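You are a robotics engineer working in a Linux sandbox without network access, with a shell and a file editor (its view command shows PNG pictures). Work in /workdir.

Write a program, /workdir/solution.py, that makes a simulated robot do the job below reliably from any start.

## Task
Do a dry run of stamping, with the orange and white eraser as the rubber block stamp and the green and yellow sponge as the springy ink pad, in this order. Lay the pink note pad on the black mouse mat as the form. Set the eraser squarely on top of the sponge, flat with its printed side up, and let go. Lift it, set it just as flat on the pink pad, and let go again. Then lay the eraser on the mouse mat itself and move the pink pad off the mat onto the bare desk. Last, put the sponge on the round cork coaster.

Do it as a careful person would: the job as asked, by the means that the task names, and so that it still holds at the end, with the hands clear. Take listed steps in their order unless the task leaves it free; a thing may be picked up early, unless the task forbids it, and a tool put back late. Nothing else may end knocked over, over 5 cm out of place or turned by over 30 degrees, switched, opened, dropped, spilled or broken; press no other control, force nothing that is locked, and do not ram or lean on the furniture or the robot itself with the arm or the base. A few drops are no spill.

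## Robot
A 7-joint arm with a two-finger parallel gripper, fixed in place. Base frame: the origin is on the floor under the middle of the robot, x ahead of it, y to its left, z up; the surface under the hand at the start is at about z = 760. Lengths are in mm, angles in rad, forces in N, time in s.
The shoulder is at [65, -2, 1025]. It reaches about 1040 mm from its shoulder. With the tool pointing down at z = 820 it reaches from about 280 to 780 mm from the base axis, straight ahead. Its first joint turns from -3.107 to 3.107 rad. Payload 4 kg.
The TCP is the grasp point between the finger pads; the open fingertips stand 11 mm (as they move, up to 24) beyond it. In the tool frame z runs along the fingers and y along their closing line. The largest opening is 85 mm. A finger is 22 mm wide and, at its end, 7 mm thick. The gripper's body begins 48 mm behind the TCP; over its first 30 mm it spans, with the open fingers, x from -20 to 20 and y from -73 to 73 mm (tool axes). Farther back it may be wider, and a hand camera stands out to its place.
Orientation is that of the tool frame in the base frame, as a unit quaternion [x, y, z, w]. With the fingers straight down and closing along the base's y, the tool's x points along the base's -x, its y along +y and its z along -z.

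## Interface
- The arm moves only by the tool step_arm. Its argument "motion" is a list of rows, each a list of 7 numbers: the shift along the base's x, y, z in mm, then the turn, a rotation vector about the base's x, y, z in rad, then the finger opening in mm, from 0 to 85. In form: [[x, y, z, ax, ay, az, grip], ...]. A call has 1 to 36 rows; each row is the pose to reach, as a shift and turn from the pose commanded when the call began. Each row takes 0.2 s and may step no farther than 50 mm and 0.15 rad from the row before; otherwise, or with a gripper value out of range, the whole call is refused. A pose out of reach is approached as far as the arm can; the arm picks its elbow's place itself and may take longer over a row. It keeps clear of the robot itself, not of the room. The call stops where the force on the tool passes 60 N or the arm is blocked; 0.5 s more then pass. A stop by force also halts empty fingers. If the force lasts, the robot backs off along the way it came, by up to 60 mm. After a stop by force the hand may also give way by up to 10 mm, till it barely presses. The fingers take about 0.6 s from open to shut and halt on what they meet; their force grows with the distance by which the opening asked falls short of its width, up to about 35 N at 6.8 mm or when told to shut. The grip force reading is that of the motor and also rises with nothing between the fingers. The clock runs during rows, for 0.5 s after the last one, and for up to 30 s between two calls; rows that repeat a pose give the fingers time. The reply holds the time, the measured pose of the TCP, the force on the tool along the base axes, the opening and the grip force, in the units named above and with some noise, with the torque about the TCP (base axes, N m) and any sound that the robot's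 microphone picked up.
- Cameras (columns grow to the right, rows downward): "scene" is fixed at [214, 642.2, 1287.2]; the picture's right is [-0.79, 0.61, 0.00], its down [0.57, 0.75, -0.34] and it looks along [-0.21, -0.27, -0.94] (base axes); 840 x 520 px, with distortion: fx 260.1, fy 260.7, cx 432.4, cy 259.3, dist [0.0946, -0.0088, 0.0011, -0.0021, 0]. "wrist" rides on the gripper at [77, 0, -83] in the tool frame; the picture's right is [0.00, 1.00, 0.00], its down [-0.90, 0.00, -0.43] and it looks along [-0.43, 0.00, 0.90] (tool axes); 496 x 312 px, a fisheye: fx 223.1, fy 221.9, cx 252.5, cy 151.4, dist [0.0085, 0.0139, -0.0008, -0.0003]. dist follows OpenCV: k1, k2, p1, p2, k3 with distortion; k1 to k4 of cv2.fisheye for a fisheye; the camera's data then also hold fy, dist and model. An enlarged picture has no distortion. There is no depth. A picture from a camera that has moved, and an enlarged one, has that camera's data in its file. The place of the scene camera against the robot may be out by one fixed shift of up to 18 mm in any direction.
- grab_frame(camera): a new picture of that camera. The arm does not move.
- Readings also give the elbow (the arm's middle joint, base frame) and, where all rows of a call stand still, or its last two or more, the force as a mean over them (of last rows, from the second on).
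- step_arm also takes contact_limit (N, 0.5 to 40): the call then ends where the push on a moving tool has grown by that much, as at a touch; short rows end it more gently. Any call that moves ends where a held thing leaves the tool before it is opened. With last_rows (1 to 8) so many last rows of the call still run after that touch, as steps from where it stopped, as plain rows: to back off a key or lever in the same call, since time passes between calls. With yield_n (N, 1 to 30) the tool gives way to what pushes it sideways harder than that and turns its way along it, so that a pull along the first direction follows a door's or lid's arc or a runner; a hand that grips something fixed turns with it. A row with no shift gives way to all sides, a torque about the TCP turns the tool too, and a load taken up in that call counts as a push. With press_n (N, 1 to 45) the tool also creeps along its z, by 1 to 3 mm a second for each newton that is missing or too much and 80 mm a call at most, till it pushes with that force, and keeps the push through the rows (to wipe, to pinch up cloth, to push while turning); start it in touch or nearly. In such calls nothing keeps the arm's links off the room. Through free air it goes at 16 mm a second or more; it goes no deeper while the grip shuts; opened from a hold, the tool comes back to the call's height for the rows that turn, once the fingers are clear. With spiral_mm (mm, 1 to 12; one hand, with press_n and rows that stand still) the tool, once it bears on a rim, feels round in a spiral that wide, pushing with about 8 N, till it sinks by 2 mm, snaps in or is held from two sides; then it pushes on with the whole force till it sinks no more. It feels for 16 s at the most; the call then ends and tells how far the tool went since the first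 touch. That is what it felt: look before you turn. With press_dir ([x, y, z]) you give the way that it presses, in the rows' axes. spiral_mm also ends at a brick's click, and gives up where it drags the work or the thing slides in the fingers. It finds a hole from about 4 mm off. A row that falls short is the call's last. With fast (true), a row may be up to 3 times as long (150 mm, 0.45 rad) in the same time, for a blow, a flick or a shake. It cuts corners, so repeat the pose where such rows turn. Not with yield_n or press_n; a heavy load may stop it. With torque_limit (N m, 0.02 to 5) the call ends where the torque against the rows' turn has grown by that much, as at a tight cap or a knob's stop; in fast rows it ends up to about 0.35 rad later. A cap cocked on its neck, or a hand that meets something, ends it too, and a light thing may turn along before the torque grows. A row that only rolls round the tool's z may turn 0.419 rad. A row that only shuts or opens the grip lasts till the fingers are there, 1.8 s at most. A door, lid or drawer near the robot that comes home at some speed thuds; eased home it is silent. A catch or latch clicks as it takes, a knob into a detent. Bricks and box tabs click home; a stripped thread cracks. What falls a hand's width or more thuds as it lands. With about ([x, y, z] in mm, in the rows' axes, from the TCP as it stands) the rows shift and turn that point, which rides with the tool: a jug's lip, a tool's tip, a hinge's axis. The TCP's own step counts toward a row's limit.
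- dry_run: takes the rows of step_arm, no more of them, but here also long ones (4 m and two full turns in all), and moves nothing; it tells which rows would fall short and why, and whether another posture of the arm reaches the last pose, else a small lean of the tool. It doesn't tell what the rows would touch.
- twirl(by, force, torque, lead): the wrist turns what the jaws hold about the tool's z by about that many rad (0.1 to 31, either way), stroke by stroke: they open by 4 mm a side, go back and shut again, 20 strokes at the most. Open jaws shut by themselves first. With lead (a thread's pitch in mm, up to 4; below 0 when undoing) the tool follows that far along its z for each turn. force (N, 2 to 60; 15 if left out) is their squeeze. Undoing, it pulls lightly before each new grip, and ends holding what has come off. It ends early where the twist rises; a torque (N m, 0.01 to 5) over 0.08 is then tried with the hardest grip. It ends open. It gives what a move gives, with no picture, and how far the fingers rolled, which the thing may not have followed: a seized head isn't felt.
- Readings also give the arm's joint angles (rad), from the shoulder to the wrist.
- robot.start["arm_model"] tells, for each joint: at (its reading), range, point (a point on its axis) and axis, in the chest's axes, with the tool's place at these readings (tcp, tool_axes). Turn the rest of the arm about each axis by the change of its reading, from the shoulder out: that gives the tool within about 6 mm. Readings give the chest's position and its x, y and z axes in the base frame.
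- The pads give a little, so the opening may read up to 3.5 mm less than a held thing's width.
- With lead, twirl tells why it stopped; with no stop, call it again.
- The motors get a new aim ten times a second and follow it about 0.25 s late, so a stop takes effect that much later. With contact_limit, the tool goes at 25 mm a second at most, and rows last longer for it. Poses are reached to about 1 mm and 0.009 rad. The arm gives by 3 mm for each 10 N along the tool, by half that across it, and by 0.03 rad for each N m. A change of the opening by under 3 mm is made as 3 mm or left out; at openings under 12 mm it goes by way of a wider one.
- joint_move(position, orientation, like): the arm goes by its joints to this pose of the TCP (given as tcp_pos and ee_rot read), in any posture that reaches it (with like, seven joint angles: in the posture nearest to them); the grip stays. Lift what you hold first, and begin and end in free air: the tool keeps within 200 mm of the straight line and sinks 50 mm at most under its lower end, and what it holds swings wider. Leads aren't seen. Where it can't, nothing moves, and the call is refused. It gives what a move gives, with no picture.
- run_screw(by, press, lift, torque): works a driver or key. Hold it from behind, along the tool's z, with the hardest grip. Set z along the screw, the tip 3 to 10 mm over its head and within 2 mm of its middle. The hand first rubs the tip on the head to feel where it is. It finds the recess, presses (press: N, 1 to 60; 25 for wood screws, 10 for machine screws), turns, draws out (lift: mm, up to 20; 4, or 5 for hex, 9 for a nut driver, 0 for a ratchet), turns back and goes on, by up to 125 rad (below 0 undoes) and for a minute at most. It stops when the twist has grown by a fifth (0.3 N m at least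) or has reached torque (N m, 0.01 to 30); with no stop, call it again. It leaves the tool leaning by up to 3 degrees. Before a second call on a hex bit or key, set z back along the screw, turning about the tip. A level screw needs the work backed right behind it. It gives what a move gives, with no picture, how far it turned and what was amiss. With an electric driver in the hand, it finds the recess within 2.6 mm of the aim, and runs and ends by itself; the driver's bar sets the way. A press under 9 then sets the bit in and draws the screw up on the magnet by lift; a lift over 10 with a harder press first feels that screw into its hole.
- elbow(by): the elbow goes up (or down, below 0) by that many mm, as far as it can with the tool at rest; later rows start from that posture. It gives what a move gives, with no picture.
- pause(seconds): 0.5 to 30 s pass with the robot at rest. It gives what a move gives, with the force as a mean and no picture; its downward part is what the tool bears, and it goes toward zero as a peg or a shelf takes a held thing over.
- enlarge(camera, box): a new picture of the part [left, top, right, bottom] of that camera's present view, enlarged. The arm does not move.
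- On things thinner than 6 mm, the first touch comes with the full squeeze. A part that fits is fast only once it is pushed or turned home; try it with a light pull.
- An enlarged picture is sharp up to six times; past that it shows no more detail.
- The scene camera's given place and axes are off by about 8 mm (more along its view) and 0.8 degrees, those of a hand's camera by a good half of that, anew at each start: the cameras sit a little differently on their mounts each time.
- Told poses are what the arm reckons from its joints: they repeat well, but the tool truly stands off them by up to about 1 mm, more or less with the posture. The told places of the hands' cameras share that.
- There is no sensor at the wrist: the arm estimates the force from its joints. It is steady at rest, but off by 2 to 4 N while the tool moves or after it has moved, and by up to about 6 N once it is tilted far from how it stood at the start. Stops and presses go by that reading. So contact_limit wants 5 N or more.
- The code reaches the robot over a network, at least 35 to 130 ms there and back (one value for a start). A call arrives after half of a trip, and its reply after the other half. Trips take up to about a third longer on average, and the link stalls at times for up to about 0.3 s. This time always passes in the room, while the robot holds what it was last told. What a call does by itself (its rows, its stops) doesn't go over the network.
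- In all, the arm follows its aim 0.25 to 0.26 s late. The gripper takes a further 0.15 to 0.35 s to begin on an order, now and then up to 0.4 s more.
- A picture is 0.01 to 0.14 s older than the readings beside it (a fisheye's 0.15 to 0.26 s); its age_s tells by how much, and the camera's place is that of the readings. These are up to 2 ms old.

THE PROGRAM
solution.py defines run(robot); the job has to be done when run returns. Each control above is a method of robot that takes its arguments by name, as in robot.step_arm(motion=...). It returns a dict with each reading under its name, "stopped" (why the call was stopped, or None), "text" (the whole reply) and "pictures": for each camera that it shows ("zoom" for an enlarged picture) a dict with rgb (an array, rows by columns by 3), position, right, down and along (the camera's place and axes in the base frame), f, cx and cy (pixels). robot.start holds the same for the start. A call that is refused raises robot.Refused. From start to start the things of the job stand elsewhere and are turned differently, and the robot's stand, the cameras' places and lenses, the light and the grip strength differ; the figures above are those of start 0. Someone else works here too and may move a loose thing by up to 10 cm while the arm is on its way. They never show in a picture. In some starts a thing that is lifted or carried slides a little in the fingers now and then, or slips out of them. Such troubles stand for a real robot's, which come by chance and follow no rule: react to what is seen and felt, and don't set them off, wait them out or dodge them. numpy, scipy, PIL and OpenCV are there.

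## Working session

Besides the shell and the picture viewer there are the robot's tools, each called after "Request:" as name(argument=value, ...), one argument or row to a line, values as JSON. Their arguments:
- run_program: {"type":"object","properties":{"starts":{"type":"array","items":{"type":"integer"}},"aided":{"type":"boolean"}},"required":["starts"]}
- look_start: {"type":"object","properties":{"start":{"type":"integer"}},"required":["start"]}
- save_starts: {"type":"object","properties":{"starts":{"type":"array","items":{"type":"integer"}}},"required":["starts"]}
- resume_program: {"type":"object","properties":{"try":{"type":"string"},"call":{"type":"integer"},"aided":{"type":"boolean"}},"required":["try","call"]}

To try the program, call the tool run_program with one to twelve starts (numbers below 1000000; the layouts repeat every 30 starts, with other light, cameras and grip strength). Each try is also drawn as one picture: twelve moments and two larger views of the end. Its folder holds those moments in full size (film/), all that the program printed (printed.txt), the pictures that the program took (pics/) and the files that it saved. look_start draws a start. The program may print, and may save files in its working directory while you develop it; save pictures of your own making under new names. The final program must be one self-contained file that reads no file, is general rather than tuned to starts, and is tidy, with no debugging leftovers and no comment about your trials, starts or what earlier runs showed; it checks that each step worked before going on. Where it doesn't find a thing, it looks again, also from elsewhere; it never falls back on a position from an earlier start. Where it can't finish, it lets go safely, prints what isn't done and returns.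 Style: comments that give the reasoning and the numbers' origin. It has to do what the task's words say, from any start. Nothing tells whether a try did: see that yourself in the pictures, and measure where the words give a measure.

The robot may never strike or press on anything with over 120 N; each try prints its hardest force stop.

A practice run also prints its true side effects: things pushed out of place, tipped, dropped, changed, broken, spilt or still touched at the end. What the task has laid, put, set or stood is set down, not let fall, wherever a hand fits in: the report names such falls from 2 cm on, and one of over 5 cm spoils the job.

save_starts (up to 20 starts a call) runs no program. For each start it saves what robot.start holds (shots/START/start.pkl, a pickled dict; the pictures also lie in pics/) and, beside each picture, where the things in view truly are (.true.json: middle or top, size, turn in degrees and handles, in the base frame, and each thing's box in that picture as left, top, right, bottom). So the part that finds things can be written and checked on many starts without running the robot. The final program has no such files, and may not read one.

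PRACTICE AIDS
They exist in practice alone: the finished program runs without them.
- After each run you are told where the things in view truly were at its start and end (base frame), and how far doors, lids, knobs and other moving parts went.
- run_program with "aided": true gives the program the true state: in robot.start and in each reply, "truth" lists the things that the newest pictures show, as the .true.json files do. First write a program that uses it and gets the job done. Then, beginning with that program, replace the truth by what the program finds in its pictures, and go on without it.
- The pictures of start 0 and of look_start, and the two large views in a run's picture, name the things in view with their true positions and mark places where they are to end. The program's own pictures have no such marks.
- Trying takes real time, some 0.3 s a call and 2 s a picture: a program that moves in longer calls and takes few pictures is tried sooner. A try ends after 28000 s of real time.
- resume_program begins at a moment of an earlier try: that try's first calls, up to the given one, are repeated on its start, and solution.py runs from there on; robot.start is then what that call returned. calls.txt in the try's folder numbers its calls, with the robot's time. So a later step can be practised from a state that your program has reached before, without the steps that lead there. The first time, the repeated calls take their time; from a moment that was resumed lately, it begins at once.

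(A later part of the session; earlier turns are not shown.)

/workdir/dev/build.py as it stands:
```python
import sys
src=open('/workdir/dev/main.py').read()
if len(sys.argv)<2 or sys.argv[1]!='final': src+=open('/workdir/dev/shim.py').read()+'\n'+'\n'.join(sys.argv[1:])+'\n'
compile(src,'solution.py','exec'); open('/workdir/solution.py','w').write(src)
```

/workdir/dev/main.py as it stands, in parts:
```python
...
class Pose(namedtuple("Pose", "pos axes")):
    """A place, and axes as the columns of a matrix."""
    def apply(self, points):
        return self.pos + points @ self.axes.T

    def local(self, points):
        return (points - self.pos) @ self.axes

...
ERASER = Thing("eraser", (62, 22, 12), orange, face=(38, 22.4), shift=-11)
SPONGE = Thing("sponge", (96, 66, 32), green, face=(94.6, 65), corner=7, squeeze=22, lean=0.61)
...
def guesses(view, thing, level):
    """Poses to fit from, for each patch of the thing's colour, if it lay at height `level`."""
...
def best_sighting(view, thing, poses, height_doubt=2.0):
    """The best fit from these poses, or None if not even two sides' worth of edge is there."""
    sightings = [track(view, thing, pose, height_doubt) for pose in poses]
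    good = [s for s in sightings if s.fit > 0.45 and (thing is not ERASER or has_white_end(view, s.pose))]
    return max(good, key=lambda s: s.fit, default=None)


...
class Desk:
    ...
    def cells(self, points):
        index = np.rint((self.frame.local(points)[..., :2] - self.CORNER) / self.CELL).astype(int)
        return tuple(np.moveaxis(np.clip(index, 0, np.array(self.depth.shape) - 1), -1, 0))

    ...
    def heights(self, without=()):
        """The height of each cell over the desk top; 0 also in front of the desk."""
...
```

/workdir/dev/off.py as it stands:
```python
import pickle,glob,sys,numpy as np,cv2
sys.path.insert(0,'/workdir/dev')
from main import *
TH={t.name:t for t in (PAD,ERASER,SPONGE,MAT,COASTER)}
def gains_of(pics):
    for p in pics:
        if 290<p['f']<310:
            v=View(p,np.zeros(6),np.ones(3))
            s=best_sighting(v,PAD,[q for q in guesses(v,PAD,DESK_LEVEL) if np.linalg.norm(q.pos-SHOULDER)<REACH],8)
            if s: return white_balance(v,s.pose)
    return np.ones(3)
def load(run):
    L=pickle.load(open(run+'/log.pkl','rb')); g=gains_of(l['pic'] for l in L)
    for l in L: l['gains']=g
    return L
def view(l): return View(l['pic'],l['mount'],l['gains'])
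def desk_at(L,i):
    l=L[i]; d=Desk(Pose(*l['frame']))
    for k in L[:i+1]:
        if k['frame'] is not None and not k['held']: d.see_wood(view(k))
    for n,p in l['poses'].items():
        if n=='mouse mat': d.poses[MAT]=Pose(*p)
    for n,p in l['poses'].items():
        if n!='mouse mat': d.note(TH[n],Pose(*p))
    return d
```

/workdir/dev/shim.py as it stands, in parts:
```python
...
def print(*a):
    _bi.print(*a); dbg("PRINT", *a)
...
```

```bash
cd /workdir; sed -n 214,234p runs/039_start170/out.txt | cut -c1-170; cat > dev/t31.py <<'E'
import sys; sys.path.insert(0,'/workdir/dev')
from off import *
L=load('runs/039_start170')
import re
idx=[i for i,l in enumerate(L) if l['held']=='sponge'][-1]+1 if 0 else None
ns=[i for i,l in enumerate(L) if 'sponge' in (l['poses'] or {}) and abs(Pose(*l['frame']).local(l['poses']['sponge'][0])[0]+340)<40]
print(ns)
i0=ns[0]
d=desk_at(L,i0-1)
for i in ns[:4]:
    v=view(L[i]); t=[t for t in L[i]['truth'] if t['name']=='sponge']
    print(i,t)
    for lev in (0,20,33,36,40):
        s=best_sighting(v,SPONGE,guesses(v,SPONGE,d.level+lev),0)
        h=d.heights(without=(SPONGE,ERASER))
        if s: print('  ',lev,round(s.fit,2),np.round(d.frame.local(s.pose.pos),1), np.median(h[d.cells(s.pose.apply(SPONGE.sole*.6))]))
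        else: print('  ',lev,None)
ims=[cv2.resize(L[i]['pic']['rgb'],(496,496)) for i in ns[:3]]
cv2.imwrite('dev/v.png',np.hstack(ims)[...,::-1])
E
python3 dev/t31.py
```

```text
  [157] t=302 transfer/pick rows=19 z=791.8 w=82.0 f=0.1 F=[0.3, -3.3, 0.1] q=[1.1, 1.3, 0.9, 1.0, -0.2, 1.0, -1.4] 
  [158] t=303 transfer/pick rows=1 z=794.1 w=46.0 f=6.5 F=[-0.7, -1.5, 2.3] q=[1.1, 1.3, 0.9, 1.0, -0.2, 1.0, -1.4] 
  [159] t=305 transfer/pick rows=5 z=805.3 w=45.6 f=5.4 F=[-1.2, -1.8, -2.5] q=[1.1, 1.3, 0.9, 1.0, -0.2, 1.0, -1.4] 
  [160] t=313 bring/carry rows=36 z=835.8 w=70.4 f=0.3 F=[0.9, -2.3, 0.4] q=[1.8, 1.0, 0.5, 1.4, 0.4, 0.4, -1.3] 
PRINT Mishap: INJECTED ('sponge', 'coaster') at [-340.  204.   75.]
  [161] t=315 free_hand rows=1 z=836.9 w=82.4 f=0.0 F=[0.5, -3.2, -1.0] q=[1.8, 1.0, 0.5, 1.4, 0.4, 0.4, -1.3] 
  [162] t=317 free_hand rows=7 z=895.2 w=82.4 f=0.1 F=[1.9, -1.2, -0.1] q=[1.9, 0.8, 0.5, 1.5, 0.5, 0.5, -1.4] 
  [163] t=319 find/look_over rows=9 z=881.6 w=82.4 f=0.0 F=[1.0, 0.0, 0.1] q=[1.2, 1.0, -0.5, 0.9, 0.6, 0.9, -0.3] 
  [164] PIC 45 find/look_over
      sees (0.4s) sponge [-334.  190.    0.] yaw=99 err=[ -1.3  -8.7 -35.5] tilt=None
      coaster True [-444.  326.    0.] yaw=0 err=[ 7.  -3.9  0.5] tilt=0
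  [165] t=321 find/look_over rows=6 z=882.8 w=82.4 f=0.1 F=[0.4, 0.1, -1.1] q=[1.1, 0.8, -0.5, 1.4, 0.6, 0.6, -0.5] 
  [166] PIC 46 find/look_over
      sees (0.3s) sponge [-345.  187.    0.] yaw=100 err=[-11.5  -3.1 -35.5] tilt=None
    plan (0.2s) sponge->coaster width=66.0 lean=0.61 toolyaw=105 place=[-444.  326.    6.] yaw=105 stretch=711
  [167] t=324 transfer/pick rows=7 z=870.6 w=82.4 f=0.1 F=[0.3, -1.9, -0.1] q=[1.7, 0.7, 0.2, 1.6, 0.7, 0.4, -1.2] 
  [168] t=328 transfer/pick rows=17 z=835.1 w=82.4 f=0.2 F=[1.7, -0.8, 0.0] q=[1.6, 0.9, 0.1, 1.5, 0.6, 0.4, -1.1] 
  [169] PIC 47 transfer/pick
      sees (0.4s) sponge [-326.  184.    0.] yaw=99 err=[  0.2 -18.7 -35.5] tilt=None
PRINT Mishap: the sponge is no longer where it was
  [170] t=330 free_hand rows=7 z=901.2 w=82.4 f=0.0 F=[0.6, 0.6, 1.1] q=[1.6, 0.7, 0.1, 1.6, 0.6, 0.4, -1.1] 
[45, 46, 47, 48, 49, 50, 51, 52, 53, 54, 55, 56, 57, 58, 59, 60, 61, 62, 63, 64, 65]
45 [{'name': 'sponge', 'centre': [217.0, 697.0, 812.0], 'corners': [[267.0, 717.0, 802.0], [218.0, 752.0, 801.0], [166.0, 678.0, 822.0], [215.0, 643.0, 823.0]], 'top_z': 830.0}]
   0 0.66 [-334.1  190.3    0. ] 33.0
   20 0.62 [-336.6  191.3   20. ] 33.0
   33 0.64 [-337.7  196.6   33. ] 33.0
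   36 0.67 [-339.1  197.4   36. ] 33.0
   40 0.59 [-340.1  198.1   40. ] 33.0
46 [{'name': 'sponge', 'centre': [217.0, 697.0, 812.0], 'corners': [[267.0, 717.0, 802.0], [218.0, 752.0, 801.0], [166.0, 678.0, 822.0], [215.0, 643.0, 823.0]], 'top_z': 830.0}]
   0 0.83 [-345.2  187.     0. ] 33.0
   20 0.73 [-343.1  201.8   20. ] 33.0
   33 1.0 [-339.1  197.6   33. ] 33.0
   36 1.0 [-338.8  197.5   36. ] 33.0
   40 None
47 [{'name': 'sponge', 'centre': [217.0, 697.0, 812.0], 'corners': [[267.0, 717.0, 802.0], [218.0, 752.0, 801.0], [166.0, 678.0, 822.0], [215.0, 643.0, 823.0]], 'top_z': 830.0}]
   0 0.67 [-326.   184.2    0. ] 33.0
   20 0.7 [-334.8  203.9   20. ] 33.0
   33 0.61 [-338.8  197.7   33. ] 33.0
   36 0.97 [-338.7  197.8   36. ] 33.0
   40 None
48 [{'name': 'sponge', 'centre': [217.0, 697.0, 812.0], 'corners': [[267.0, 717.0, 802.0], [218.0, 752.0, 801.0], [166.0, 678.0, 822.0], [215.0, 643.0, 823.0]], 'top_z': 830.0}]
   0 0.72 [-334.   190.2    0. ] 33.0
   20 0.67 [-336.9  194.1   20. ] 33.0
   33 0.59 [-338.4  196.7   33. ] 33.0
   36 0.7 [-339.   197.3   36. ] 33.0
   40 0.66 [-339.9  198.    40. ] 33.0
```

```bash
cd /workdir; python3 dev/build.py final; awk 'length>120' solution.py; cmp solution.py dev/main.py && echo same; python3 -m pyflakes solution.py 2>/dev/null; cp solution.py dev/final_040.py; md5sum solution.py; diff dev/final_037.py solution.py
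```

```text
same
94d2f39791a39dc99f9dd2a614c19f31  solution.py
292c292,294
<     return sighting.pose.distance(pose) < 6 and sighting.seen.reshape(2, -1).sum(1).min() >= 4
---
>     # Print and grain make edges too, so only those count at which the colour ends.
>     ends = view.sample(thing.colour(view), sighting.pose.apply(thing.rim + 5 * thing.normals)[None])[0] < 0.5
>     return sighting.pose.distance(pose) < 6 and (sighting.seen & ends).reshape(2, -1).sum(1).min() >= 4
362a365
>         self.unseen = set()     # things that have left the hand and not been sighted since
402a406,410
>     def suppose(self, thing, pose):
>         """Where to look for a thing that has left the hand."""
>         self.poses[thing] = pose
>         self.unseen.add(thing)
> 
404c412
<         """A thing that lies low has nothing else under it."""
---
>         """Enter a sighting. A thing that lies low has nothing else under it."""
405a414
>         self.unseen.discard(thing)
427c436
<             for level in (0, MAT.height + PAD.height, self.ON_DESK):
---
>             for level in (0, COASTER.height, MAT.height + PAD.height, self.ON_DESK):
430,431c439,440
<                     floors = [np.median(heights[under]), np.median(ground[under])]
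<                     poses += [pose.shifted((floor - level) * UP) for floor in set(floors) if abs(floor - level) < 5]
---
>                     rises = {np.median(heights[under]) - level, np.median(ground[under]) - level}
>                     poses += [pose.shifted(rise * UP) for rise in rises if -2 < rise < 5]
434c443
<             # A partial view is less exact, so it only confirms the old pose where it can. Farther from
---
>             # A partial view is less exact, so it only confirms the last sighting where it can. Farther from
437c446
<             if old and not whole and confirms(view, thing, old):
---
>             if old and not whole and thing not in self.unseen and confirms(view, thing, old):
1072c1081,1082
<         self.desk.poses[grip.thing], self.grip = place, None
---
>         self.desk.suppose(grip.thing, place)
>         self.grip = None
1085c1095
<             self.desk.poses[self.grip.thing] = self.held_pose()
---
>             self.desk.suppose(self.grip.thing, self.held_pose())
```

Request:
run_program(
  starts=[188,189,190,191,192,193,194,195,196,197,198,199],
  aided=false,
)

```text
start 188: the program ran to its end; ended at 257 s after 131 calls; force stops 0; side effects: none; picture: runs/040_start188/film.png
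truly, at the start (base frame, mm): sticky notes middle [350.0, 350.0, 765.0], turned -45.0 degrees; mouse mat middle [611.0, 268.0, 761.0], turned -46.0 degrees; eraser middle [178.0, 513.0, 766.0], turned 48.0 degrees; sponge middle [700.0, 276.0, 779.0]; plywood desk top [601.0, 460.0, 760.0], turned -45.0 degrees; coaster middle [127.0, 762.0, 763.0], turned -53.0 degrees; left mouse button middle [542.0, 329.0, 789.0], slid to -0.0 (shut 0.0, open 1.0); computer mouse middle [533.0, 294.0, 783.0], turned -45.0 degrees; scroll wheel middle [553.0, 319.0, 786.0], turned to -0.0 degrees (shut 0.0, open 360.0); right mouse button middle [565.0, 309.0, 789.0], slid to -0.0 (shut 0.0, open 1.0); number pad enter key middle [440.0, 366.0, 786.0], slid to -0.0 (shut 0.0, open 4.0); number pad dot key middle [420.0, 372.0, 785.0], slid to -0.0 (shut 0.0, open 4.0); number pad plus key middle [467.0, 393.0, 788.0], slid to -0.0 (shut 0.0, open 4.0); number pad three key middle [433.0, 386.0, 786.0], slid to -0.0 (shut 0.0, open 4.0); number pad six key middle [446.0, 399.0, 787.0], slid to -0.0 (shut 0.0, open 4.0); number pad two key middle [420.0, 399.0, 786.0], slid to -0.0 (shut 0.0, open 4.0)
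truly, at the end (base frame, mm): sticky notes middle [354.0, 349.0, 765.0], turned -45.0 degrees; mouse mat middle [611.0, 268.0, 761.0], turned -46.0 degrees; eraser middle [637.0, 238.0, 769.0], turned -44.0 degrees; sponge middle [134.0, 766.0, 782.0]; plywood desk top [601.0, 460.0, 760.0], turned -45.0 degrees; coaster middle [127.0, 762.0, 763.0], turned -53.0 degrees; right mouse button middle [565.0, 309.0, 789.0], slid to -0.0 (shut 0.0, open 1.0); scroll wheel middle [553.0, 319.0, 786.0], turned to -0.0 degrees (shut 0.0, open 360.0); computer mouse middle [533.0, 294.0, 783.0], turned -45.0 degrees; left mouse button middle [542.0, 329.0, 789.0], slid to -0.0 (shut 0.0, open 1.0); forward thumb button middle [517.0, 323.0, 784.0], slid to -0.0 (shut 0.0, open 1.0); number pad plus key middle [467.0, 393.0, 788.0], slid to -0.0 (shut 0.0, open 4.0); number pad enter key middle [440.0, 366.0, 786.0], slid to -0.0 (shut 0.0, open 4.0); number pad minus key middle [487.0, 413.0, 790.0], slid to -0.0 (shut 0.0, open 4.0); lock key middle [504.0, 430.0, 791.0], slid to -0.0 (shut 0.0, open 4.0); monitor power button middle [706.0, 447.0, 945.0], slid to -0.0 (shut 0.0, open 2.0)
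truly, parts that move: left mouse button slides from 0 (shut) to 1 (open) mm: -0 at the start, -0 to -0 on the way, -0 at the end; scroll wheel turns from 0 (shut) to 360 (open) degrees: -0 at the start, -0 to -0 on the way, -0 at the end; right mouse button slides from 0 (shut) to 1 (open) mm: -0 at the start, -0 to -0 on the way, -0 at the end; number pad enter key slides from 0 (shut) to 4 (open) mm: -0 at the start, -0 to -0 on the way, -0 at the end; number pad dot key slides from 0 (shut) to 4 (open) mm: -0 at the start, -0 to -0 on the way, -0 at the end; number pad plus key slides from 0 (shut) to 4 (open) mm: -0 at the start, -0 to -0 on the way, -0 at the end; number pad three key slides from 0 (shut) to 4 (open) mm: -0 at the start, -0 to -0 on the way, -0 at the end; number pad six key slides from 0 (shut) to 4 (open) mm: -0 at the start, -0 to -0 on the way, -0 at the end
Done.

start 189: the program ran to its end; ended at 253 s after 130 calls; force stops 0; side effects: none; picture: runs/040_start189/film.png
truly, at the start (base frame, mm): sticky notes middle [291.0, 320.0, 765.0], turned -50.0 degrees; mouse mat middle [575.0, 233.0, 761.0], turned -46.0 degrees; eraser middle [207.0, 404.0, 766.0], turned 140.0 degrees; sponge middle [665.0, 241.0, 779.0]; plywood desk top [566.0, 424.0, 760.0], turned -45.0 degrees; coaster middle [60.0, 675.0, 763.0], turned -45.0 degrees; number pad zero key middle [364.0, 357.0, 785.0], slid to -0.0 (shut 0.0, open 4.0); number pad dot key middle [384.0, 337.0, 785.0], slid to -0.0 (shut 0.0, open 4.0); number pad two key middle [384.0, 364.0, 786.0], slid to -0.0 (shut 0.0, open 4.0); right key middle [340.0, 380.0, 785.0], slid to -0.0 (shut 0.0, open 4.0); number pad three key middle [398.0, 350.0,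 786.0], slid to -0.0 (shut 0.0, open 4.0); number pad one key middle [371.0, 377.0, 786.0], slid to -0.0 (shut 0.0, open 4.0); number pad enter key middle [405.0, 330.0, 786.0], slid to -0.0 (shut 0.0, open 4.0); down key middle [327.0, 394.0, 785.0], slid to -0.0 (shut 0.0, open 4.0); number pad five key middle [398.0, 377.0, 787.0], slid to -0.0 (shut 0.0, open 4.0); number pad six key middle [411.0, 364.0, 787.0], slid to -0.0 (shut 0.0, open 4.0)
truly, at the end (base frame, mm): sticky notes middle [321.0, 312.0, 765.0], turned -45.0 degrees; mouse mat middle [576.0, 233.0, 761.0], turned -46.0 degrees; eraser middle [599.0, 200.0, 769.0], turned -44.0 degrees; sponge middle [60.0, 677.0, 782.0]; plywood desk top [566.0, 424.0, 760.0], turned -45.0 degrees; coaster middle [60.0, 675.0, 763.0], turned -45.0 degrees; right mouse button middle [529.0, 274.0, 789.0], slid to -0.0 (shut 0.0, open 1.0); scroll wheel middle [518.0, 284.0, 786.0], turned to -0.0 degrees (shut 0.0, open 360.0); computer mouse middle [498.0, 259.0, 783.0], turned -45.0 degrees; left mouse button middle [507.0, 294.0, 789.0], slid to -0.0 (shut 0.0, open 1.0); back thumb button middle [471.0, 276.0, 784.0], slid to -0.0 (shut 0.0, open 1.0); forward thumb button middle [481.0, 288.0, 784.0], slid to -0.0 (shut 0.0, open 1.0); number pad plus key middle [431.0, 358.0, 788.0], slid to -0.0 (shut 0.0, open 4.0); number pad enter key middle [405.0, 330.0, 786.0], slid to -0.0 (shut 0.0, open 4.0); number pad minus key middle [451.0, 378.0, 790.0], slid to -0.0 (shut 0.0, open 4.0); lock key middle [468.0, 395.0, 791.0], slid to -0.0 (shut 0.0, open 4.0)
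truly, parts that move: number pad zero key slides from 0 (shut) to 4 (open) mm: -0 at the start, -0 to -0 on the way, -0 at the end; number pad dot key slides from 0 (shut) to 4 (open) mm: -0 at the start, -0 to -0 on the way, -0 at the end; number pad two key slides from 0 (shut) to 4 (open) mm: -0 at the start, -0 to -0 on the way, -0 at the end; right key slides from 0 (shut) to 4 (open) mm: -0 at the start, -0 to -0 on the way, -0 at the end; number pad three key slides from 0 (shut) to 4 (open) mm: -0 at the start, -0 to -0 on the way, -0 at the end; number pad one key slides from 0 (shut) to 4 (open) mm: -0 at the start, -0 to -0 on the way, -0 at the end; number pad enter key slides from 0 (shut) to 4 (open) mm: -0 at the start, -0 to -0 on the way, -0 at the end; down key slides from 0 (shut) to 4 (open) mm: -0 at the start, -0 to -0 on the way, -0 at the end
Done.

start 190: the program ran to its end; ended at 284 s after 148 calls; force stops 0; side effects: none; picture: runs/040_start190/film.png
truly, at the start (base frame, mm): sticky notes middle [385.0, 386.0, 765.0], turned -45.0 degrees; mouse mat middle [646.0, 304.0, 761.0], turned -46.0 degrees; eraser middle [222.0, 529.0, 766.0], turned -57.0 degrees; sponge middle [735.0, 311.0, 779.0]; plywood desk top [636.0, 495.0, 760.0], turned -45.0 degrees; coaster middle [210.0, 834.0, 763.0], turned 49.0 degrees; computer mouse middle [568.0, 329.0, 783.0], turned -45.0 degrees; number pad enter key middle [475.0, 401.0, 786.0], slid to -0.0 (shut 0.0, open 4.0); number pad dot key middle [455.0, 408.0, 785.0], slid to -0.0 (shut 0.0, open 4.0); left mouse button middle [577.0, 364.0, 789.0], slid to -0.0 (shut 0.0, open 1.0); right mouse button middle [600.0, 345.0, 789.0], slid to -0.0 (shut 0.0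, open 1.0); scroll wheel middle [589.0, 355.0, 786.0], turned to -0.0 degrees (shut 0.0, open 360.0); number pad three key middle [468.0, 421.0, 786.0], slid to -0.0 (shut 0.0, open 4.0); number pad zero key middle [435.0, 428.0, 785.0], slid to -0.0 (shut 0.0, open 4.0); number pad two key middle [455.0, 435.0, 786.0], slid to -0.0 (shut 0.0, open 4.0); number pad plus key middle [502.0, 428.0, 788.0], slid to -0.0 (shut 0.0, open 4.0)
truly, at the end (base frame, mm): sticky notes middle [390.0, 382.0, 765.0], turned -45.0 degrees; mouse mat middle [646.0, 304.0, 761.0], turned -46.0 degrees; eraser middle [664.0, 281.0, 769.0], turned -44.0 degrees; sponge middle [212.0, 839.0, 782.0]; plywood desk top [636.0, 495.0, 760.0], turned -45.0 degrees; coaster middle [211.0, 834.0, 763.0], turned 49.0 degrees; right mouse button middle [600.0, 345.0, 789.0], slid to -0.0 (shut 0.0, open 1.0); scroll wheel middle [589.0, 355.0, 786.0], turned to -0.0 degrees (shut 0.0, open 360.0); computer mouse middle [568.0, 329.0, 783.0], turned -45.0 degrees; left mouse button middle [577.0, 364.0, 789.0], slid to -0.0 (shut 0.0, open 1.0); forward thumb button middle [552.0, 359.0, 784.0], slid to -0.0 (shut 0.0, open 1.0); number pad plus key middle [502.0, 428.0, 788.0], slid to -0.0 (shut 0.0, open 4.0); number pad enter key middle [475.0, 401.0, 786.0], slid to -0.0 (shut 0.0, open 4.0); number pad minus key middle [522.0, 449.0, 790.0], slid to -0.0 (shut 0.0, open 4.0); lock key middle [539.0, 466.0, 791.0], slid to -0.0 (shut 0.0, open 4.0); number pad six key middle [482.0, 435.0, 787.0], slid to -0.0 (shut 0.0, open 4.0)
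truly, parts that move: number pad enter key slides from 0 (shut) to 4 (open) mm: -0 at the start, -0 to -0 on the way, -0 at the end; number pad dot key slides from 0 (shut) to 4 (open) mm: -0 at the start, -0 to -0 on the way, -0 at the end; left mouse button slides from 0 (shut) to 1 (open) mm: -0 at the start, -0 to -0 on the way, -0 at the end; right mouse button slides from 0 (shut) to 1 (open) mm: -0 at the start, -0 to -0 on the way, -0 at the end; scroll wheel turns from 0 (shut) to 360 (open) degrees: -0 at the start, -0 to -0 on the way, -0 at the end; number pad three key slides from 0 (shut) to 4 (open) mm: -0 at the start, -0 to -0 on the way, -0 at the end; number pad zero key slides from 0 (shut) to 4 (open) mm: -0 at the start, -0 to -0 on the way, -0 at the end; number pad two key slides from 0 (shut) to 4 (open) mm: -0 at the start, -0 to -0 on the way, -0 at the end
Mishap: the note pad did not lie still while the camera was calibrated
Done.

start 191: the program ran to its end; ended at 299 s after 148 calls; force stops 0; side effects: none; picture: runs/040_start191/film.png
truly, at the start (base frame, mm): sticky notes middle [287.0, 393.0, 765.0], turned -42.0 degrees; mouse mat middle [576.0, 303.0, 761.0], turned -46.0 degrees; eraser middle [184.0, 511.0, 766.0], turned -54.0 degrees; sponge middle [665.0, 311.0, 779.0]; plywood desk top [566.0, 495.0, 760.0], turned -45.0 degrees; coaster middle [98.0, 808.0, 763.0], turned 158.0 degrees; alt key middle [141.0, 646.0, 785.0], slid to -0.0 (shut 0.0, open 4.0); sys key middle [124.0, 663.0, 785.0], slid to -0.0 (shut 0.0, open 4.0); ctrl key middle [107.0, 679.0, 785.0], slid to -0.0 (shut 0.0, open 4.0); space key middle [192.0, 596.0, 785.0], slid to -0.0 (shut 0.0, open 4.0); x key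 middle [163.0, 651.0, 786.0], slid to -0.0 (shut 0.0, open 4.0); z key middle [150.0, 664.0, 786.0], slid to -0.0 (shut 0.0, open 4.0); c key middle [177.0, 638.0, 786.0], slid to -0.0 (shut 0.0, open 4.0); v key middle [191.0, 624.0, 786.0], slid to -0.0 (shut 0.0, open 4.0); shift key middle [128.0, 686.0, 786.0], slid to -0.0 (shut 0.0, open 4.0); b key middle [204.0, 611.0, 786.0], slid to -0.0 (shut 0.0, open 4.0)
truly, at the end (base frame, mm): sticky notes middle [318.0, 381.0, 765.0], turned -45.0 degrees; mouse mat middle [576.0, 303.0, 761.0], turned -46.0 degrees; eraser middle [602.0, 273.0, 769.0], turned -45.0 degrees; sponge middle [104.0, 810.0, 782.0]; plywood desk top [566.0, 495.0, 760.0], turned -45.0 degrees; coaster middle [98.0, 808.0, 763.0], turned 158.0 degrees; right mouse button middle [530.0, 344.0, 789.0], slid to -0.0 (shut 0.0, open 1.0); scroll wheel middle [518.0, 354.0, 786.0], turned to -0.0 degrees (shut 0.0, open 360.0); computer mouse middle [498.0, 329.0, 783.0], turned -45.0 degrees; left mouse button middle [507.0, 364.0, 789.0], slid to -0.0 (shut 0.0, open 1.0); forward thumb button middle [482.0, 358.0, 784.0], slid to -0.0 (shut 0.0, open 1.0); number pad plus key middle [432.0, 428.0, 788.0], slid to -0.0 (shut 0.0, open 4.0); number pad enter key middle [405.0, 401.0, 786.0], slid to -0.0 (shut 0.0, open 4.0); number pad minus key middle [452.0, 448.0, 790.0], slid to -0.0 (shut 0.0, open 4.0); lock key middle [468.0, 466.0, 791.0], slid to -0.0 (shut 0.0, open 4.0); monitor power button middle [671.0, 482.0, 945.0], slid to -0.0 (shut 0.0, open 2.0)
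truly, parts that move: alt key slides from 0 (shut) to 4 (open) mm: -0 at the start, -0 to -0 on the way, -0 at the end; sys key slides from 0 (shut) to 4 (open) mm: -0 at the start, -0 to -0 on the way, -0 at the end; ctrl key slides from 0 (shut) to 4 (open) mm: -0 at the start, -0 to -0 on the way, -0 at the end; space key slides from 0 (shut) to 4 (open) mm: -0 at the start, -0 to -0 on the way, -0 at the end; x key slides from 0 (shut) to 4 (open) mm: -0 at the start, -0 to -0 on the way, -0 at the end; z key slides from 0 (shut) to 4 (open) mm: -0 at the start, -0 to -0 on the way, -0 at the end; c key slides from 0 (shut) to 4 (open) mm: -0 at the start, -0 to -0 on the way, -0 at the end; v key slides from 0 (shut) to 4 (open) mm: -0 at the start, -0 to -0 on the way, -0 at the end
Mishap: the note pad did not lie still while the camera was calibrated
Done.

start 192: the program ran to its end; ended at 264 s after 133 calls; force stops 0; side effects: none; picture: runs/040_start192/film.png
truly, at the start (base frame, mm): sticky notes middle [279.0, 350.0, 765.0], turned -45.0 degrees; mouse mat middle [540.0, 268.0, 761.0], turned -46.0 degrees; eraser middle [71.0, 547.0, 766.0], turned 107.0 degrees; sponge middle [629.0, 276.0, 779.0]; plywood desk top [530.0, 460.0, 760.0], turned -45.0 degrees; coaster middle [25.0, 711.0, 763.0], turned -45.0 degrees; computer mouse middle [462.0, 294.0, 783.0], turned -45.0 degrees; right mouse button middle [494.0, 309.0, 789.0], slid to -0.0 (shut 0.0, open 1.0); computer glass door middle [764.0, 225.0, 996.0], turned to 0.0 degrees (shut 0.0, open 48.0); left mouse button middle [471.0, 329.0, 789.0], slid to -0.0 (shut 0.0, open 1.0); headset middle [783.0, 48.0, 1258.0], turned -45.0 degrees; number pad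 enter key middle [369.0, 366.0, 786.0], slid to -0.0 (shut 0.0, open 4.0); intake fan middle [795.0, 4.0, 865.0], turned to -0.0 degrees (shut 0.0, open 360.0); number pad dot key middle [349.0, 372.0, 785.0], slid to -0.0 (shut 0.0, open 4.0); number pad three key middle [363.0, 386.0, 786.0], slid to -0.0 (shut 0.0, open 4.0); number pad plus key middle [396.0, 393.0, 788.0], slid to -0.0 (shut 0.0, open 4.0)
truly, at the end (base frame, mm): sticky notes middle [284.0, 348.0, 765.0], turned -45.0 degrees; mouse mat middle [540.0, 268.0, 761.0], turned -46.0 degrees; eraser middle [561.0, 237.0, 769.0], turned 135.0 degrees; sponge middle [24.0, 711.0, 782.0]; plywood desk top [530.0, 460.0, 760.0], turned -45.0 degrees; coaster middle [25.0, 710.0, 763.0], turned -45.0 degrees; right mouse button middle [494.0, 309.0, 789.0], slid to -0.0 (shut 0.0, open 1.0); scroll wheel middle [483.0, 319.0, 786.0], turned to -0.0 degrees (shut 0.0, open 360.0); computer mouse middle [462.0, 294.0, 783.0], turned -45.0 degrees; left mouse button middle [471.0, 329.0, 789.0], slid to -0.0 (shut 0.0, open 1.0); forward thumb button middle [446.0, 323.0, 784.0], slid to -0.0 (shut 0.0, open 1.0); number pad enter key middle [369.0, 366.0, 786.0], slid to -0.0 (shut 0.0, open 4.0); number pad plus key middle [396.0, 393.0, 788.0], slid to -0.0 (shut 0.0, open 4.0); number pad minus key middle [416.0, 413.0, 790.0], slid to -0.0 (shut 0.0, open 4.0); lock key middle [433.0, 430.0, 791.0], slid to -0.0 (shut 0.0, open 4.0); number pad three key middle [363.0, 386.0, 786.0], slid to -0.0 (shut 0.0, open 4.0)
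truly, parts that move: right mouse button slides from 0 (shut) to 1 (open) mm: -0 at the start, -0 to -0 on the way, -0 at the end; computer glass door turns from 0 (shut) to 48 (open) degrees: 0 at the start, 0 to 0 on the way, 0 at the end; left mouse button slides from 0 (shut) to 1 (open) mm: -0 at the start, -0 to -0 on the way, -0 at the end; number pad enter key slides from 0 (shut) to 4 (open) mm: -0 at the start, -0 to -0 on the way, -0 at the end; intake fan turns from 0 (shut) to 360 (open) degrees: -0 at the start, -0 to -0 on the way, -0 at the end; number pad dot key slides from 0 (shut) to 4 (open) mm: -0 at the start, -0 to -0 on the way, -0 at the end; number pad three key slides from 0 (shut) to 4 (open) mm: -0 at the start, -0 to -0 on the way, -0 at the end; number pad plus key slides from 0 (shut) to 4 (open) mm: -0 at the start, -0 to -0 on the way, -0 at the end
Done.

start 193: the program ran to its end; ended at 260 s after 130 calls; force stops 0; side effects: none; picture: runs/040_start193/film.png
truly, at the start (base frame, mm): sticky notes middle [350.0, 350.0, 765.0], turned -45.0 degrees; mouse mat middle [611.0, 268.0, 761.0], turned -46.0 degrees; eraser middle [190.0, 486.0, 766.0], turned 158.0 degrees; sponge middle [700.0, 276.0, 779.0]; plywood desk top [601.0, 460.0, 760.0], turned -45.0 degrees; coaster middle [243.0, 856.0, 763.0], turned -35.0 degrees; number pad zero key middle [400.0, 392.0, 785.0], slid to -0.0 (shut 0.0, open 4.0); number pad dot key middle [420.0, 372.0, 785.0], slid to -0.0 (shut 0.0, open 4.0); right key middle [376.0, 415.0, 785.0], slid to -0.0 (shut 0.0, open 4.0); number pad two key middle [420.0, 399.0, 786.0], slid to -0.0 (shut 0.0, open 4.0); number pad one key middle [406.0, 412.0, 786.0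], slid to -0.0 (shut 0.0, open 4.0); number pad three key middle [433.0, 386.0, 786.0], slid to -0.0 (shut 0.0, open 4.0); number pad enter key middle [440.0, 366.0, 786.0], slid to -0.0 (shut 0.0, open 4.0); down key middle [362.0, 429.0, 785.0], slid to -0.0 (shut 0.0, open 4.0); number pad five key middle [433.0, 413.0, 787.0], slid to -0.0 (shut 0.0, open 4.0); number pad four key middle [419.0, 426.0, 787.0], slid to -0.0 (shut 0.0, open 4.0)
truly, at the end (base frame, mm): sticky notes middle [355.0, 351.0, 765.0], turned -45.0 degrees; mouse mat middle [611.0, 268.0, 761.0], turned -46.0 degrees; eraser middle [640.0, 235.0, 769.0], turned 135.0 degrees; sponge middle [241.0, 858.0, 782.0]; plywood desk top [601.0, 460.0, 760.0], turned -45.0 degrees; coaster middle [242.0, 856.0, 763.0], turned -35.0 degrees; right mouse button middle [565.0, 309.0, 789.0], slid to -0.0 (shut 0.0, open 1.0); scroll wheel middle [554.0, 319.0, 786.0], turned to -0.0 degrees (shut 0.0, open 360.0); computer mouse middle [533.0, 294.0, 783.0], turned -45.0 degrees; left mouse button middle [542.0, 329.0, 789.0], slid to -0.0 (shut 0.0, open 1.0); back thumb button middle [506.0, 311.0, 784.0], slid to -0.0 (shut 0.0, open 1.0); forward thumb button middle [517.0, 323.0, 784.0], slid to -0.0 (shut 0.0, open 1.0); number pad plus key middle [467.0, 393.0, 788.0], slid to -0.0 (shut 0.0, open 4.0); number pad enter key middle [440.0, 366.0, 786.0], slid to -0.0 (shut 0.0, open 4.0); number pad minus key middle [487.0, 413.0, 790.0], slid to -0.0 (shut 0.0, open 4.0); computer glass door middle [834.0, 225.0, 996.0], turned to 0.0 degrees (shut 0.0, open 48.0)
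truly, parts that move: number pad zero key slides from 0 (shut) to 4 (open) mm: -0 at the start, -0 to -0 on the way, -0 at the end; number pad dot key slides from 0 (shut) to 4 (open) mm: -0 at the start, -0 to -0 on the way, -0 at the end; right key slides from 0 (shut) to 4 (open) mm: -0 at the start, -0 to -0 on the way, -0 at the end; number pad two key slides from 0 (shut) to 4 (open) mm: -0 at the start, -0 to -0 on the way, -0 at the end; number pad one key slides from 0 (shut) to 4 (open) mm: -0 at the start, -0 to -0 on the way, -0 at the end; number pad three key slides from 0 (shut) to 4 (open) mm: -0 at the start, -0 to -0 on the way, -0 at the end; number pad enter key slides from 0 (shut) to 4 (open) mm: -0 at the start, -0 to -0 on the way, -0 at the end; down key slides from 0 (shut) to 4 (open) mm: -0 at the start, -0 to -0 on the way, -0 at the end
Done.

start 194: the program ran to its end; ended at 268 s after 139 calls; force stops 0; side effects: none; picture: runs/040_start194/film.png
truly, at the start (base frame, mm): sticky notes middle [279.0, 350.0, 765.0], turned -45.0 degrees; mouse mat middle [540.0, 268.0, 761.0], turned -46.0 degrees; eraser middle [196.0, 392.0, 766.0], turned -32.0 degrees; sponge middle [629.0, 276.0, 779.0]; plywood desk top [530.0, 460.0, 760.0], turned -45.0 degrees; coaster middle [-12.0, 700.0, 763.0], turned -71.0 degrees; space key middle [157.0, 561.0, 785.0], slid to -0.0 (shut 0.0, open 4.0); alt key middle [106.0, 611.0, 785.0], slid to -0.0 (shut 0.0, open 4.0); b key middle [169.0, 576.0, 786.0], slid to -0.0 (shut 0.0, open 4.0); second alt key middle [208.0, 511.0, 785.0], slid to -0.0 (shut 0.0, open 4.0); v key middle [155.0, 589.0, 786.0], slid to -0.0 (shut 0.0, open 4.0); n key middle [182.0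, 562.0, 786.0], slid to -0.0 (shut 0.0, open 4.0); c key middle [141.0, 602.0, 786.0], slid to -0.0 (shut 0.0, open 4.0); m key middle [196.0, 549.0, 786.0], slid to -0.0 (shut 0.0, open 4.0); sys key middle [89.0, 627.0, 785.0], slid to -0.0 (shut 0.0, open 4.0); x key middle [128.0, 616.0, 786.0], slid to -0.0 (shut 0.0, open 4.0)
truly, at the end (base frame, mm): sticky notes middle [285.0, 345.0, 765.0], turned -45.0 degrees; mouse mat middle [540.0, 268.0, 761.0], turned -46.0 degrees; eraser middle [560.0, 239.0, 769.0], turned 135.0 degrees; sponge middle [-9.0, 701.0, 782.0]; plywood desk top [530.0, 460.0, 760.0], turned -45.0 degrees; coaster middle [-12.0, 700.0, 763.0], turned -71.0 degrees; right mouse button middle [494.0, 309.0, 789.0], slid to -0.0 (shut 0.0, open 1.0); scroll wheel middle [483.0, 319.0, 786.0], turned to -0.0 degrees (shut 0.0, open 360.0); computer mouse middle [462.0, 294.0, 783.0], turned -45.0 degrees; left mouse button middle [471.0, 329.0, 789.0], slid to -0.0 (shut 0.0, open 1.0); forward thumb button middle [446.0, 323.0, 784.0], slid to -0.0 (shut 0.0, open 1.0); number pad enter key middle [369.0, 366.0, 786.0], slid to -0.0 (shut 0.0, open 4.0); number pad plus key middle [396.0, 393.0, 788.0], slid to -0.0 (shut 0.0, open 4.0); number pad minus key middle [416.0, 413.0, 790.0], slid to -0.0 (shut 0.0, open 4.0); lock key middle [433.0, 430.0, 791.0], slid to -0.0 (shut 0.0, open 4.0); number pad three key middle [362.0, 386.0, 786.0], slid to -0.0 (shut 0.0, open 4.0)
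truly, parts that move: space key slides from 0 (shut) to 4 (open) mm: -0 at the start, -0 to -0 on the way, -0 at the end; alt key slides from 0 (shut) to 4 (open) mm: -0 at the start, -0 to -0 on the way, -0 at the end; b key slides from 0 (shut) to 4 (open) mm: -0 at the start, -0 to -0 on the way, -0 at the end; second alt key slides from 0 (shut) to 4 (open) mm: -0 at the start, -0 to -0 on the way, -0 at the end; v key slides from 0 (shut) to 4 (open) mm: -0 at the start, -0 to -0 on the way, -0 at the end; n key slides from 0 (shut) to 4 (open) mm: -0 at the start, -0 to -0 on the way, -0 at the end; c key slides from 0 (shut) to 4 (open) mm: -0 at the start, -0 to -0 on the way, -0 at the end; m key slides from 0 (shut) to 4 (open) mm: -0 at the start, -0 to -0 on the way, -0 at the end
Mishap: the eraser is no longer where it was
Done.

start 195: the program ran to its end; ended at 265 s after 133 calls; force stops 0; side effects: none; picture: runs/040_start195/film.png
truly, at the start (base frame, mm): sticky notes middle [350.0, 350.0, 765.0], turned -45.0 degrees; mouse mat middle [611.0, 268.0, 761.0], turned -46.0 degrees; eraser middle [199.0, 491.0, 766.0], turned -117.0 degrees; sponge middle [700.0, 276.0, 779.0]; plywood desk top [601.0, 460.0, 760.0], turned -45.0 degrees; coaster middle [95.0, 711.0, 763.0], turned -45.0 degrees; computer mouse middle [533.0, 294.0, 783.0], turned -45.0 degrees; right mouse button middle [565.0, 309.0, 789.0], slid to -0.0 (shut 0.0, open 1.0); left mouse button middle [542.0, 329.0, 789.0], slid to -0.0 (shut 0.0, open 1.0); computer glass door middle [834.0, 225.0, 996.0], turned to 0.0 degrees (shut 0.0, open 48.0); number pad enter key middle [440.0, 366.0, 786.0], slid to -0.0 (shut 0.0, open 4.0); intake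 fan middle [866.0, 4.0, 865.0], turned to -0.0 degrees (shut 0.0, open 360.0); number pad dot key middle [420.0, 372.0, 785.0], slid to -0.0 (shut 0.0, open 4.0)
truly, at the end (base frame, mm): sticky notes middle [354.0, 349.0, 765.0], turned -44.0 degrees; mouse mat middle [611.0, 268.0, 761.0], turned -46.0 degrees; eraser middle [632.0, 236.0, 769.0], turned 135.0 degrees; sponge middle [93.0, 711.0, 782.0]; plywood desk top [601.0, 460.0, 760.0], turned -45.0 degrees; coaster middle [95.0, 710.0, 763.0], turned -45.0 degrees; right mouse button middle [565.0, 309.0, 789.0], slid to -0.0 (shut 0.0, open 1.0); scroll wheel middle [553.0, 319.0, 786.0], turned to -0.0 degrees (shut 0.0, open 360.0); computer mouse middle [533.0, 294.0, 783.0], turned -45.0 degrees; left mouse button middle [542.0, 329.0, 789.0], slid to -0.0 (shut 0.0, open 1.0); forward thumb button middle [517.0, 323.0, 784.0], slid to -0.0 (shut 0.0, open 1.0); number pad enter key middle [440.0, 366.0, 786.0], slid to -0.0 (shut 0.0, open 4.0); number pad plus key middle [467.0, 393.0, 788.0], slid to -0.0 (shut 0.0, open 4.0); number pad minus key middle [487.0, 413.0, 790.0], slid to -0.0 (shut 0.0, open 4.0); lock key middle [504.0, 430.0, 791.0], slid to -0.0 (shut 0.0, open 4.0); number pad three key middle [433.0, 386.0, 786.0], slid to -0.0 (shut 0.0, open 4.0)
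truly, parts that move: right mouse button slides from 0 (shut) to 1 (open) mm: -0 at the start, -0 to -0 on the way, -0 at the end; left mouse button slides from 0 (shut) to 1 (open) mm: -0 at the start, -0 to -0 on the way, -0 at the end; computer glass door turns from 0 (shut) to 48 (open) degrees: 0 at the start, 0 to 0 on the way, 0 at the end; number pad enter key slides from 0 (shut) to 4 (open) mm: -0 at the start, -0 to -0 on the way, -0 at the end; intake fan turns from 0 (shut) to 360 (open) degrees: -0 at the start, -0 to -0 on the way, -0 at the end; number pad dot key slides from 0 (shut) to 4 (open) mm: -0 at the start, -0 to -0 on the way, -0 at the end; number pad three key slides from 0 (shut) to 4 (open) mm: -0 at the start, -0 to -0 on the way, -0 at the end; number pad zero key slides from 0 (shut) to 4 (open) mm: -0 at the start, -0 to -0 on the way, -0 at the end
Done.

start 196: the program ran to its end; ended at 270 s after 133 calls; force stops 0; side effects: none; picture: runs/040_start196/film.png
truly, at the start (base frame, mm): sticky notes middle [315.0, 385.0, 765.0], turned -45.0 degrees; mouse mat middle [575.0, 304.0, 761.0], turned -46.0 degrees; eraser middle [201.0, 474.0, 766.0], turned -21.0 degrees; sponge middle [665.0, 311.0, 779.0]; plywood desk top [565.0, 495.0, 760.0], turned -45.0 degrees; coaster middle [60.0, 746.0, 763.0], turned -45.0 degrees; intake fan middle [831.0, 39.0, 865.0], turned to -0.0 degrees (shut 0.0, open 360.0); computer glass door middle [799.0, 260.0, 996.0], turned to 0.0 degrees (shut 0.0, open 48.0); computer mouse middle [497.0, 329.0, 783.0], turned -45.0 degrees; right mouse button middle [529.0, 345.0, 789.0], slid to -0.0 (shut 0.0, open 1.0); scroll wheel middle [518.0, 355.0, 786.0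], turned to -0.0 degrees (shut 0.0, open 360.0); left mouse button middle [507.0, 364.0, 789.0], slid to -0.0 (shut 0.0, open 1.0); dust filter tray middle [858.0, 195.0, 775.0], slid to 0.0 (shut 0.0, open 190.0); processor fan middle [921.0, 221.0, 1070.0], turned to 0.0 degrees (shut 0.0, open 360.0); desktop computer middle [897.0, 170.0, 982.0], turned -45.0 degrees; number pad enter key middle [405.0, 401.0, 786.0], slid to -0.0 (shut 0.0, open 4.0)
truly, at the end (base frame, mm): sticky notes middle [319.0, 383.0, 765.0], turned -44.0 degrees; mouse mat middle [576.0, 304.0, 761.0], turned -46.0 degrees; eraser middle [599.0, 273.0, 769.0], turned -44.0 degrees; sponge middle [60.0, 748.0, 782.0]; plywood desk top [565.0, 495.0, 760.0], turned -45.0 degrees; coaster middle [60.0, 745.0, 763.0], turned -45.0 degrees; right mouse button middle [529.0, 345.0, 789.0], slid to -0.0 (shut 0.0, open 1.0); scroll wheel middle [518.0, 355.0, 786.0], turned to -0.0 degrees (shut 0.0, open 360.0); computer mouse middle [498.0, 329.0, 783.0], turned -45.0 degrees; left mouse button middle [507.0, 364.0, 789.0], slid to -0.0 (shut 0.0, open 1.0); back thumb button middle [471.0, 346.0, 784.0], slid to -0.0 (shut 0.0, open 1.0); forward thumb button middle [481.0, 359.0, 784.0], slid to -0.0 (shut 0.0, open 1.0); number pad enter key middle [405.0, 401.0, 786.0], slid to -0.0 (shut 0.0, open 4.0); number pad plus key middle [431.0, 428.0, 788.0], slid to -0.0 (shut 0.0, open 4.0); number pad minus key middle [451.0, 449.0, 790.0], slid to -0.0 (shut 0.0, open 4.0); lock key middle [468.0, 466.0, 791.0], slid to -0.0 (shut 0.0, open 4.0)
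truly, parts that move: intake fan turns from 0 (shut) to 360 (open) degrees: -0 at the start, -0 to -0 on the way, -0 at the end; computer glass door turns from 0 (shut) to 48 (open) degrees: 0 at the start, 0 to 0 on the way, 0 at the end; right mouse button slides from 0 (shut) to 1 (open) mm: -0 at the start, -0 to -0 on the way, -0 at the end; scroll wheel turns from 0 (shut) to 360 (open) degrees: -0 at the start, -0 to -0 on the way, -0 at the end; left mouse button slides from 0 (shut) to 1 (open) mm: -0 at the start, -0 to -0 on the way, -0 at the end; dust filter tray slides from 0 (shut) to 190 (open) mm: 0 at the start, 0 to 0 on the way, 0 at the end; processor fan turns from 0 (shut) to 360 (open) degrees: 0 at the start, 0 to 0 on the way, 0 at the end; number pad enter key slides from 0 (shut) to 4 (open) mm: -0 at the start, -0 to -0 on the way, -0 at the end
Done.

start 197: the program ran to its end; ended at 283 s after 148 calls; force stops 0; side effects: none; picture: runs/040_start197/film.png
truly, at the start (base frame, mm): sticky notes middle [350.0, 350.0, 765.0], turned -45.0 degrees; mouse mat middle [611.0, 268.0, 761.0], turned -46.0 degrees; eraser middle [182.0, 502.0, 766.0], turned 79.0 degrees; sponge middle [700.0, 276.0, 779.0]; plywood desk top [601.0, 460.0, 760.0], turned -45.0 degrees; coaster middle [163.0, 784.0, 763.0], turned -45.0 degrees; computer mouse middle [533.0, 294.0, 783.0], turned -45.0 degrees; left mouse button middle [542.0, 329.0, 789.0], slid to -0.0 (shut 0.0, open 1.0); right mouse button middle [565.0, 309.0, 789.0], slid to -0.0 (shut 0.0, open 1.0); scroll wheel middle [553.0, 319.0, 786.0], turned to -0.0 degrees (shut 0.0, open 360.0); number pad enter key middle [440.0, 366.0, 786.0], slid to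 -0.0 (shut 0.0, open 4.0); number pad dot key middle [420.0, 372.0, 785.0], slid to -0.0 (shut 0.0, open 4.0); number pad plus key middle [467.0, 393.0, 788.0], slid to -0.0 (shut 0.0, open 4.0); number pad three key middle [433.0, 386.0, 786.0], slid to -0.0 (shut 0.0, open 4.0); number pad six key middle [446.0, 399.0, 787.0], slid to -0.0 (shut 0.0, open 4.0); number pad minus key middle [487.0, 413.0, 790.0], slid to -0.0 (shut 0.0, open 4.0)
truly, at the end (base frame, mm): sticky notes middle [355.0, 350.0, 765.0], turned -45.0 degrees; mouse mat middle [611.0, 268.0, 761.0], turned -46.0 degrees; eraser middle [635.0, 238.0, 769.0], turned -45.0 degrees; sponge middle [165.0, 786.0, 782.0]; plywood desk top [601.0, 460.0, 760.0], turned -45.0 degrees; coaster middle [163.0, 784.0, 763.0], turned -45.0 degrees; right mouse button middle [565.0, 309.0, 789.0], slid to -0.0 (shut 0.0, open 1.0); scroll wheel middle [553.0, 319.0, 786.0], turned to -0.0 degrees (shut 0.0, open 360.0); computer mouse middle [533.0, 294.0, 783.0], turned -45.0 degrees; left mouse button middle [542.0, 329.0, 789.0], slid to -0.0 (shut 0.0, open 1.0); forward thumb button middle [517.0, 323.0, 784.0], slid to -0.0 (shut 0.0, open 1.0); number pad plus key middle [467.0, 393.0, 788.0], slid to -0.0 (shut 0.0, open 4.0); number pad enter key middle [440.0, 366.0, 786.0], slid to -0.0 (shut 0.0, open 4.0); number pad minus key middle [487.0, 413.0, 790.0], slid to -0.0 (shut 0.0, open 4.0); lock key middle [504.0, 430.0, 791.0], slid to -0.0 (shut 0.0, open 4.0); monitor power button middle [706.0, 447.0, 945.0], slid to -0.0 (shut 0.0, open 2.0)
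truly, parts that move: left mouse button slides from 0 (shut) to 1 (open) mm: -0 at the start, -0 to -0 on the way, -0 at the end; right mouse button slides from 0 (shut) to 1 (open) mm: -0 at the start, -0 to -0 on the way, -0 at the end; scroll wheel turns from 0 (shut) to 360 (open) degrees: -0 at the start, -0 to -0 on the way, -0 at the end; number pad enter key slides from 0 (shut) to 4 (open) mm: -0 at the start, -0 to -0 on the way, -0 at the end; number pad dot key slides from 0 (shut) to 4 (open) mm: -0 at the start, -0 to -0 on the way, -0 at the end; number pad plus key slides from 0 (shut) to 4 (open) mm: -0 at the start, -0 to -0 on the way, -0 at the end; number pad three key slides from 0 (shut) to 4 (open) mm: -0 at the start, -0 to -0 on the way, -0 at the end; number pad six key slides from 0 (shut) to 4 (open) mm: -0 at the start, -0 to -0 on the way, -0 at the end
Mishap: stopped in row 18: the held thing left the tool; the commanded pose is now the measured one
Done.

start 198: the program ran to its end; ended at 250 s after 131 calls; force stops 0; side effects: none; picture: runs/040_start198/film.png
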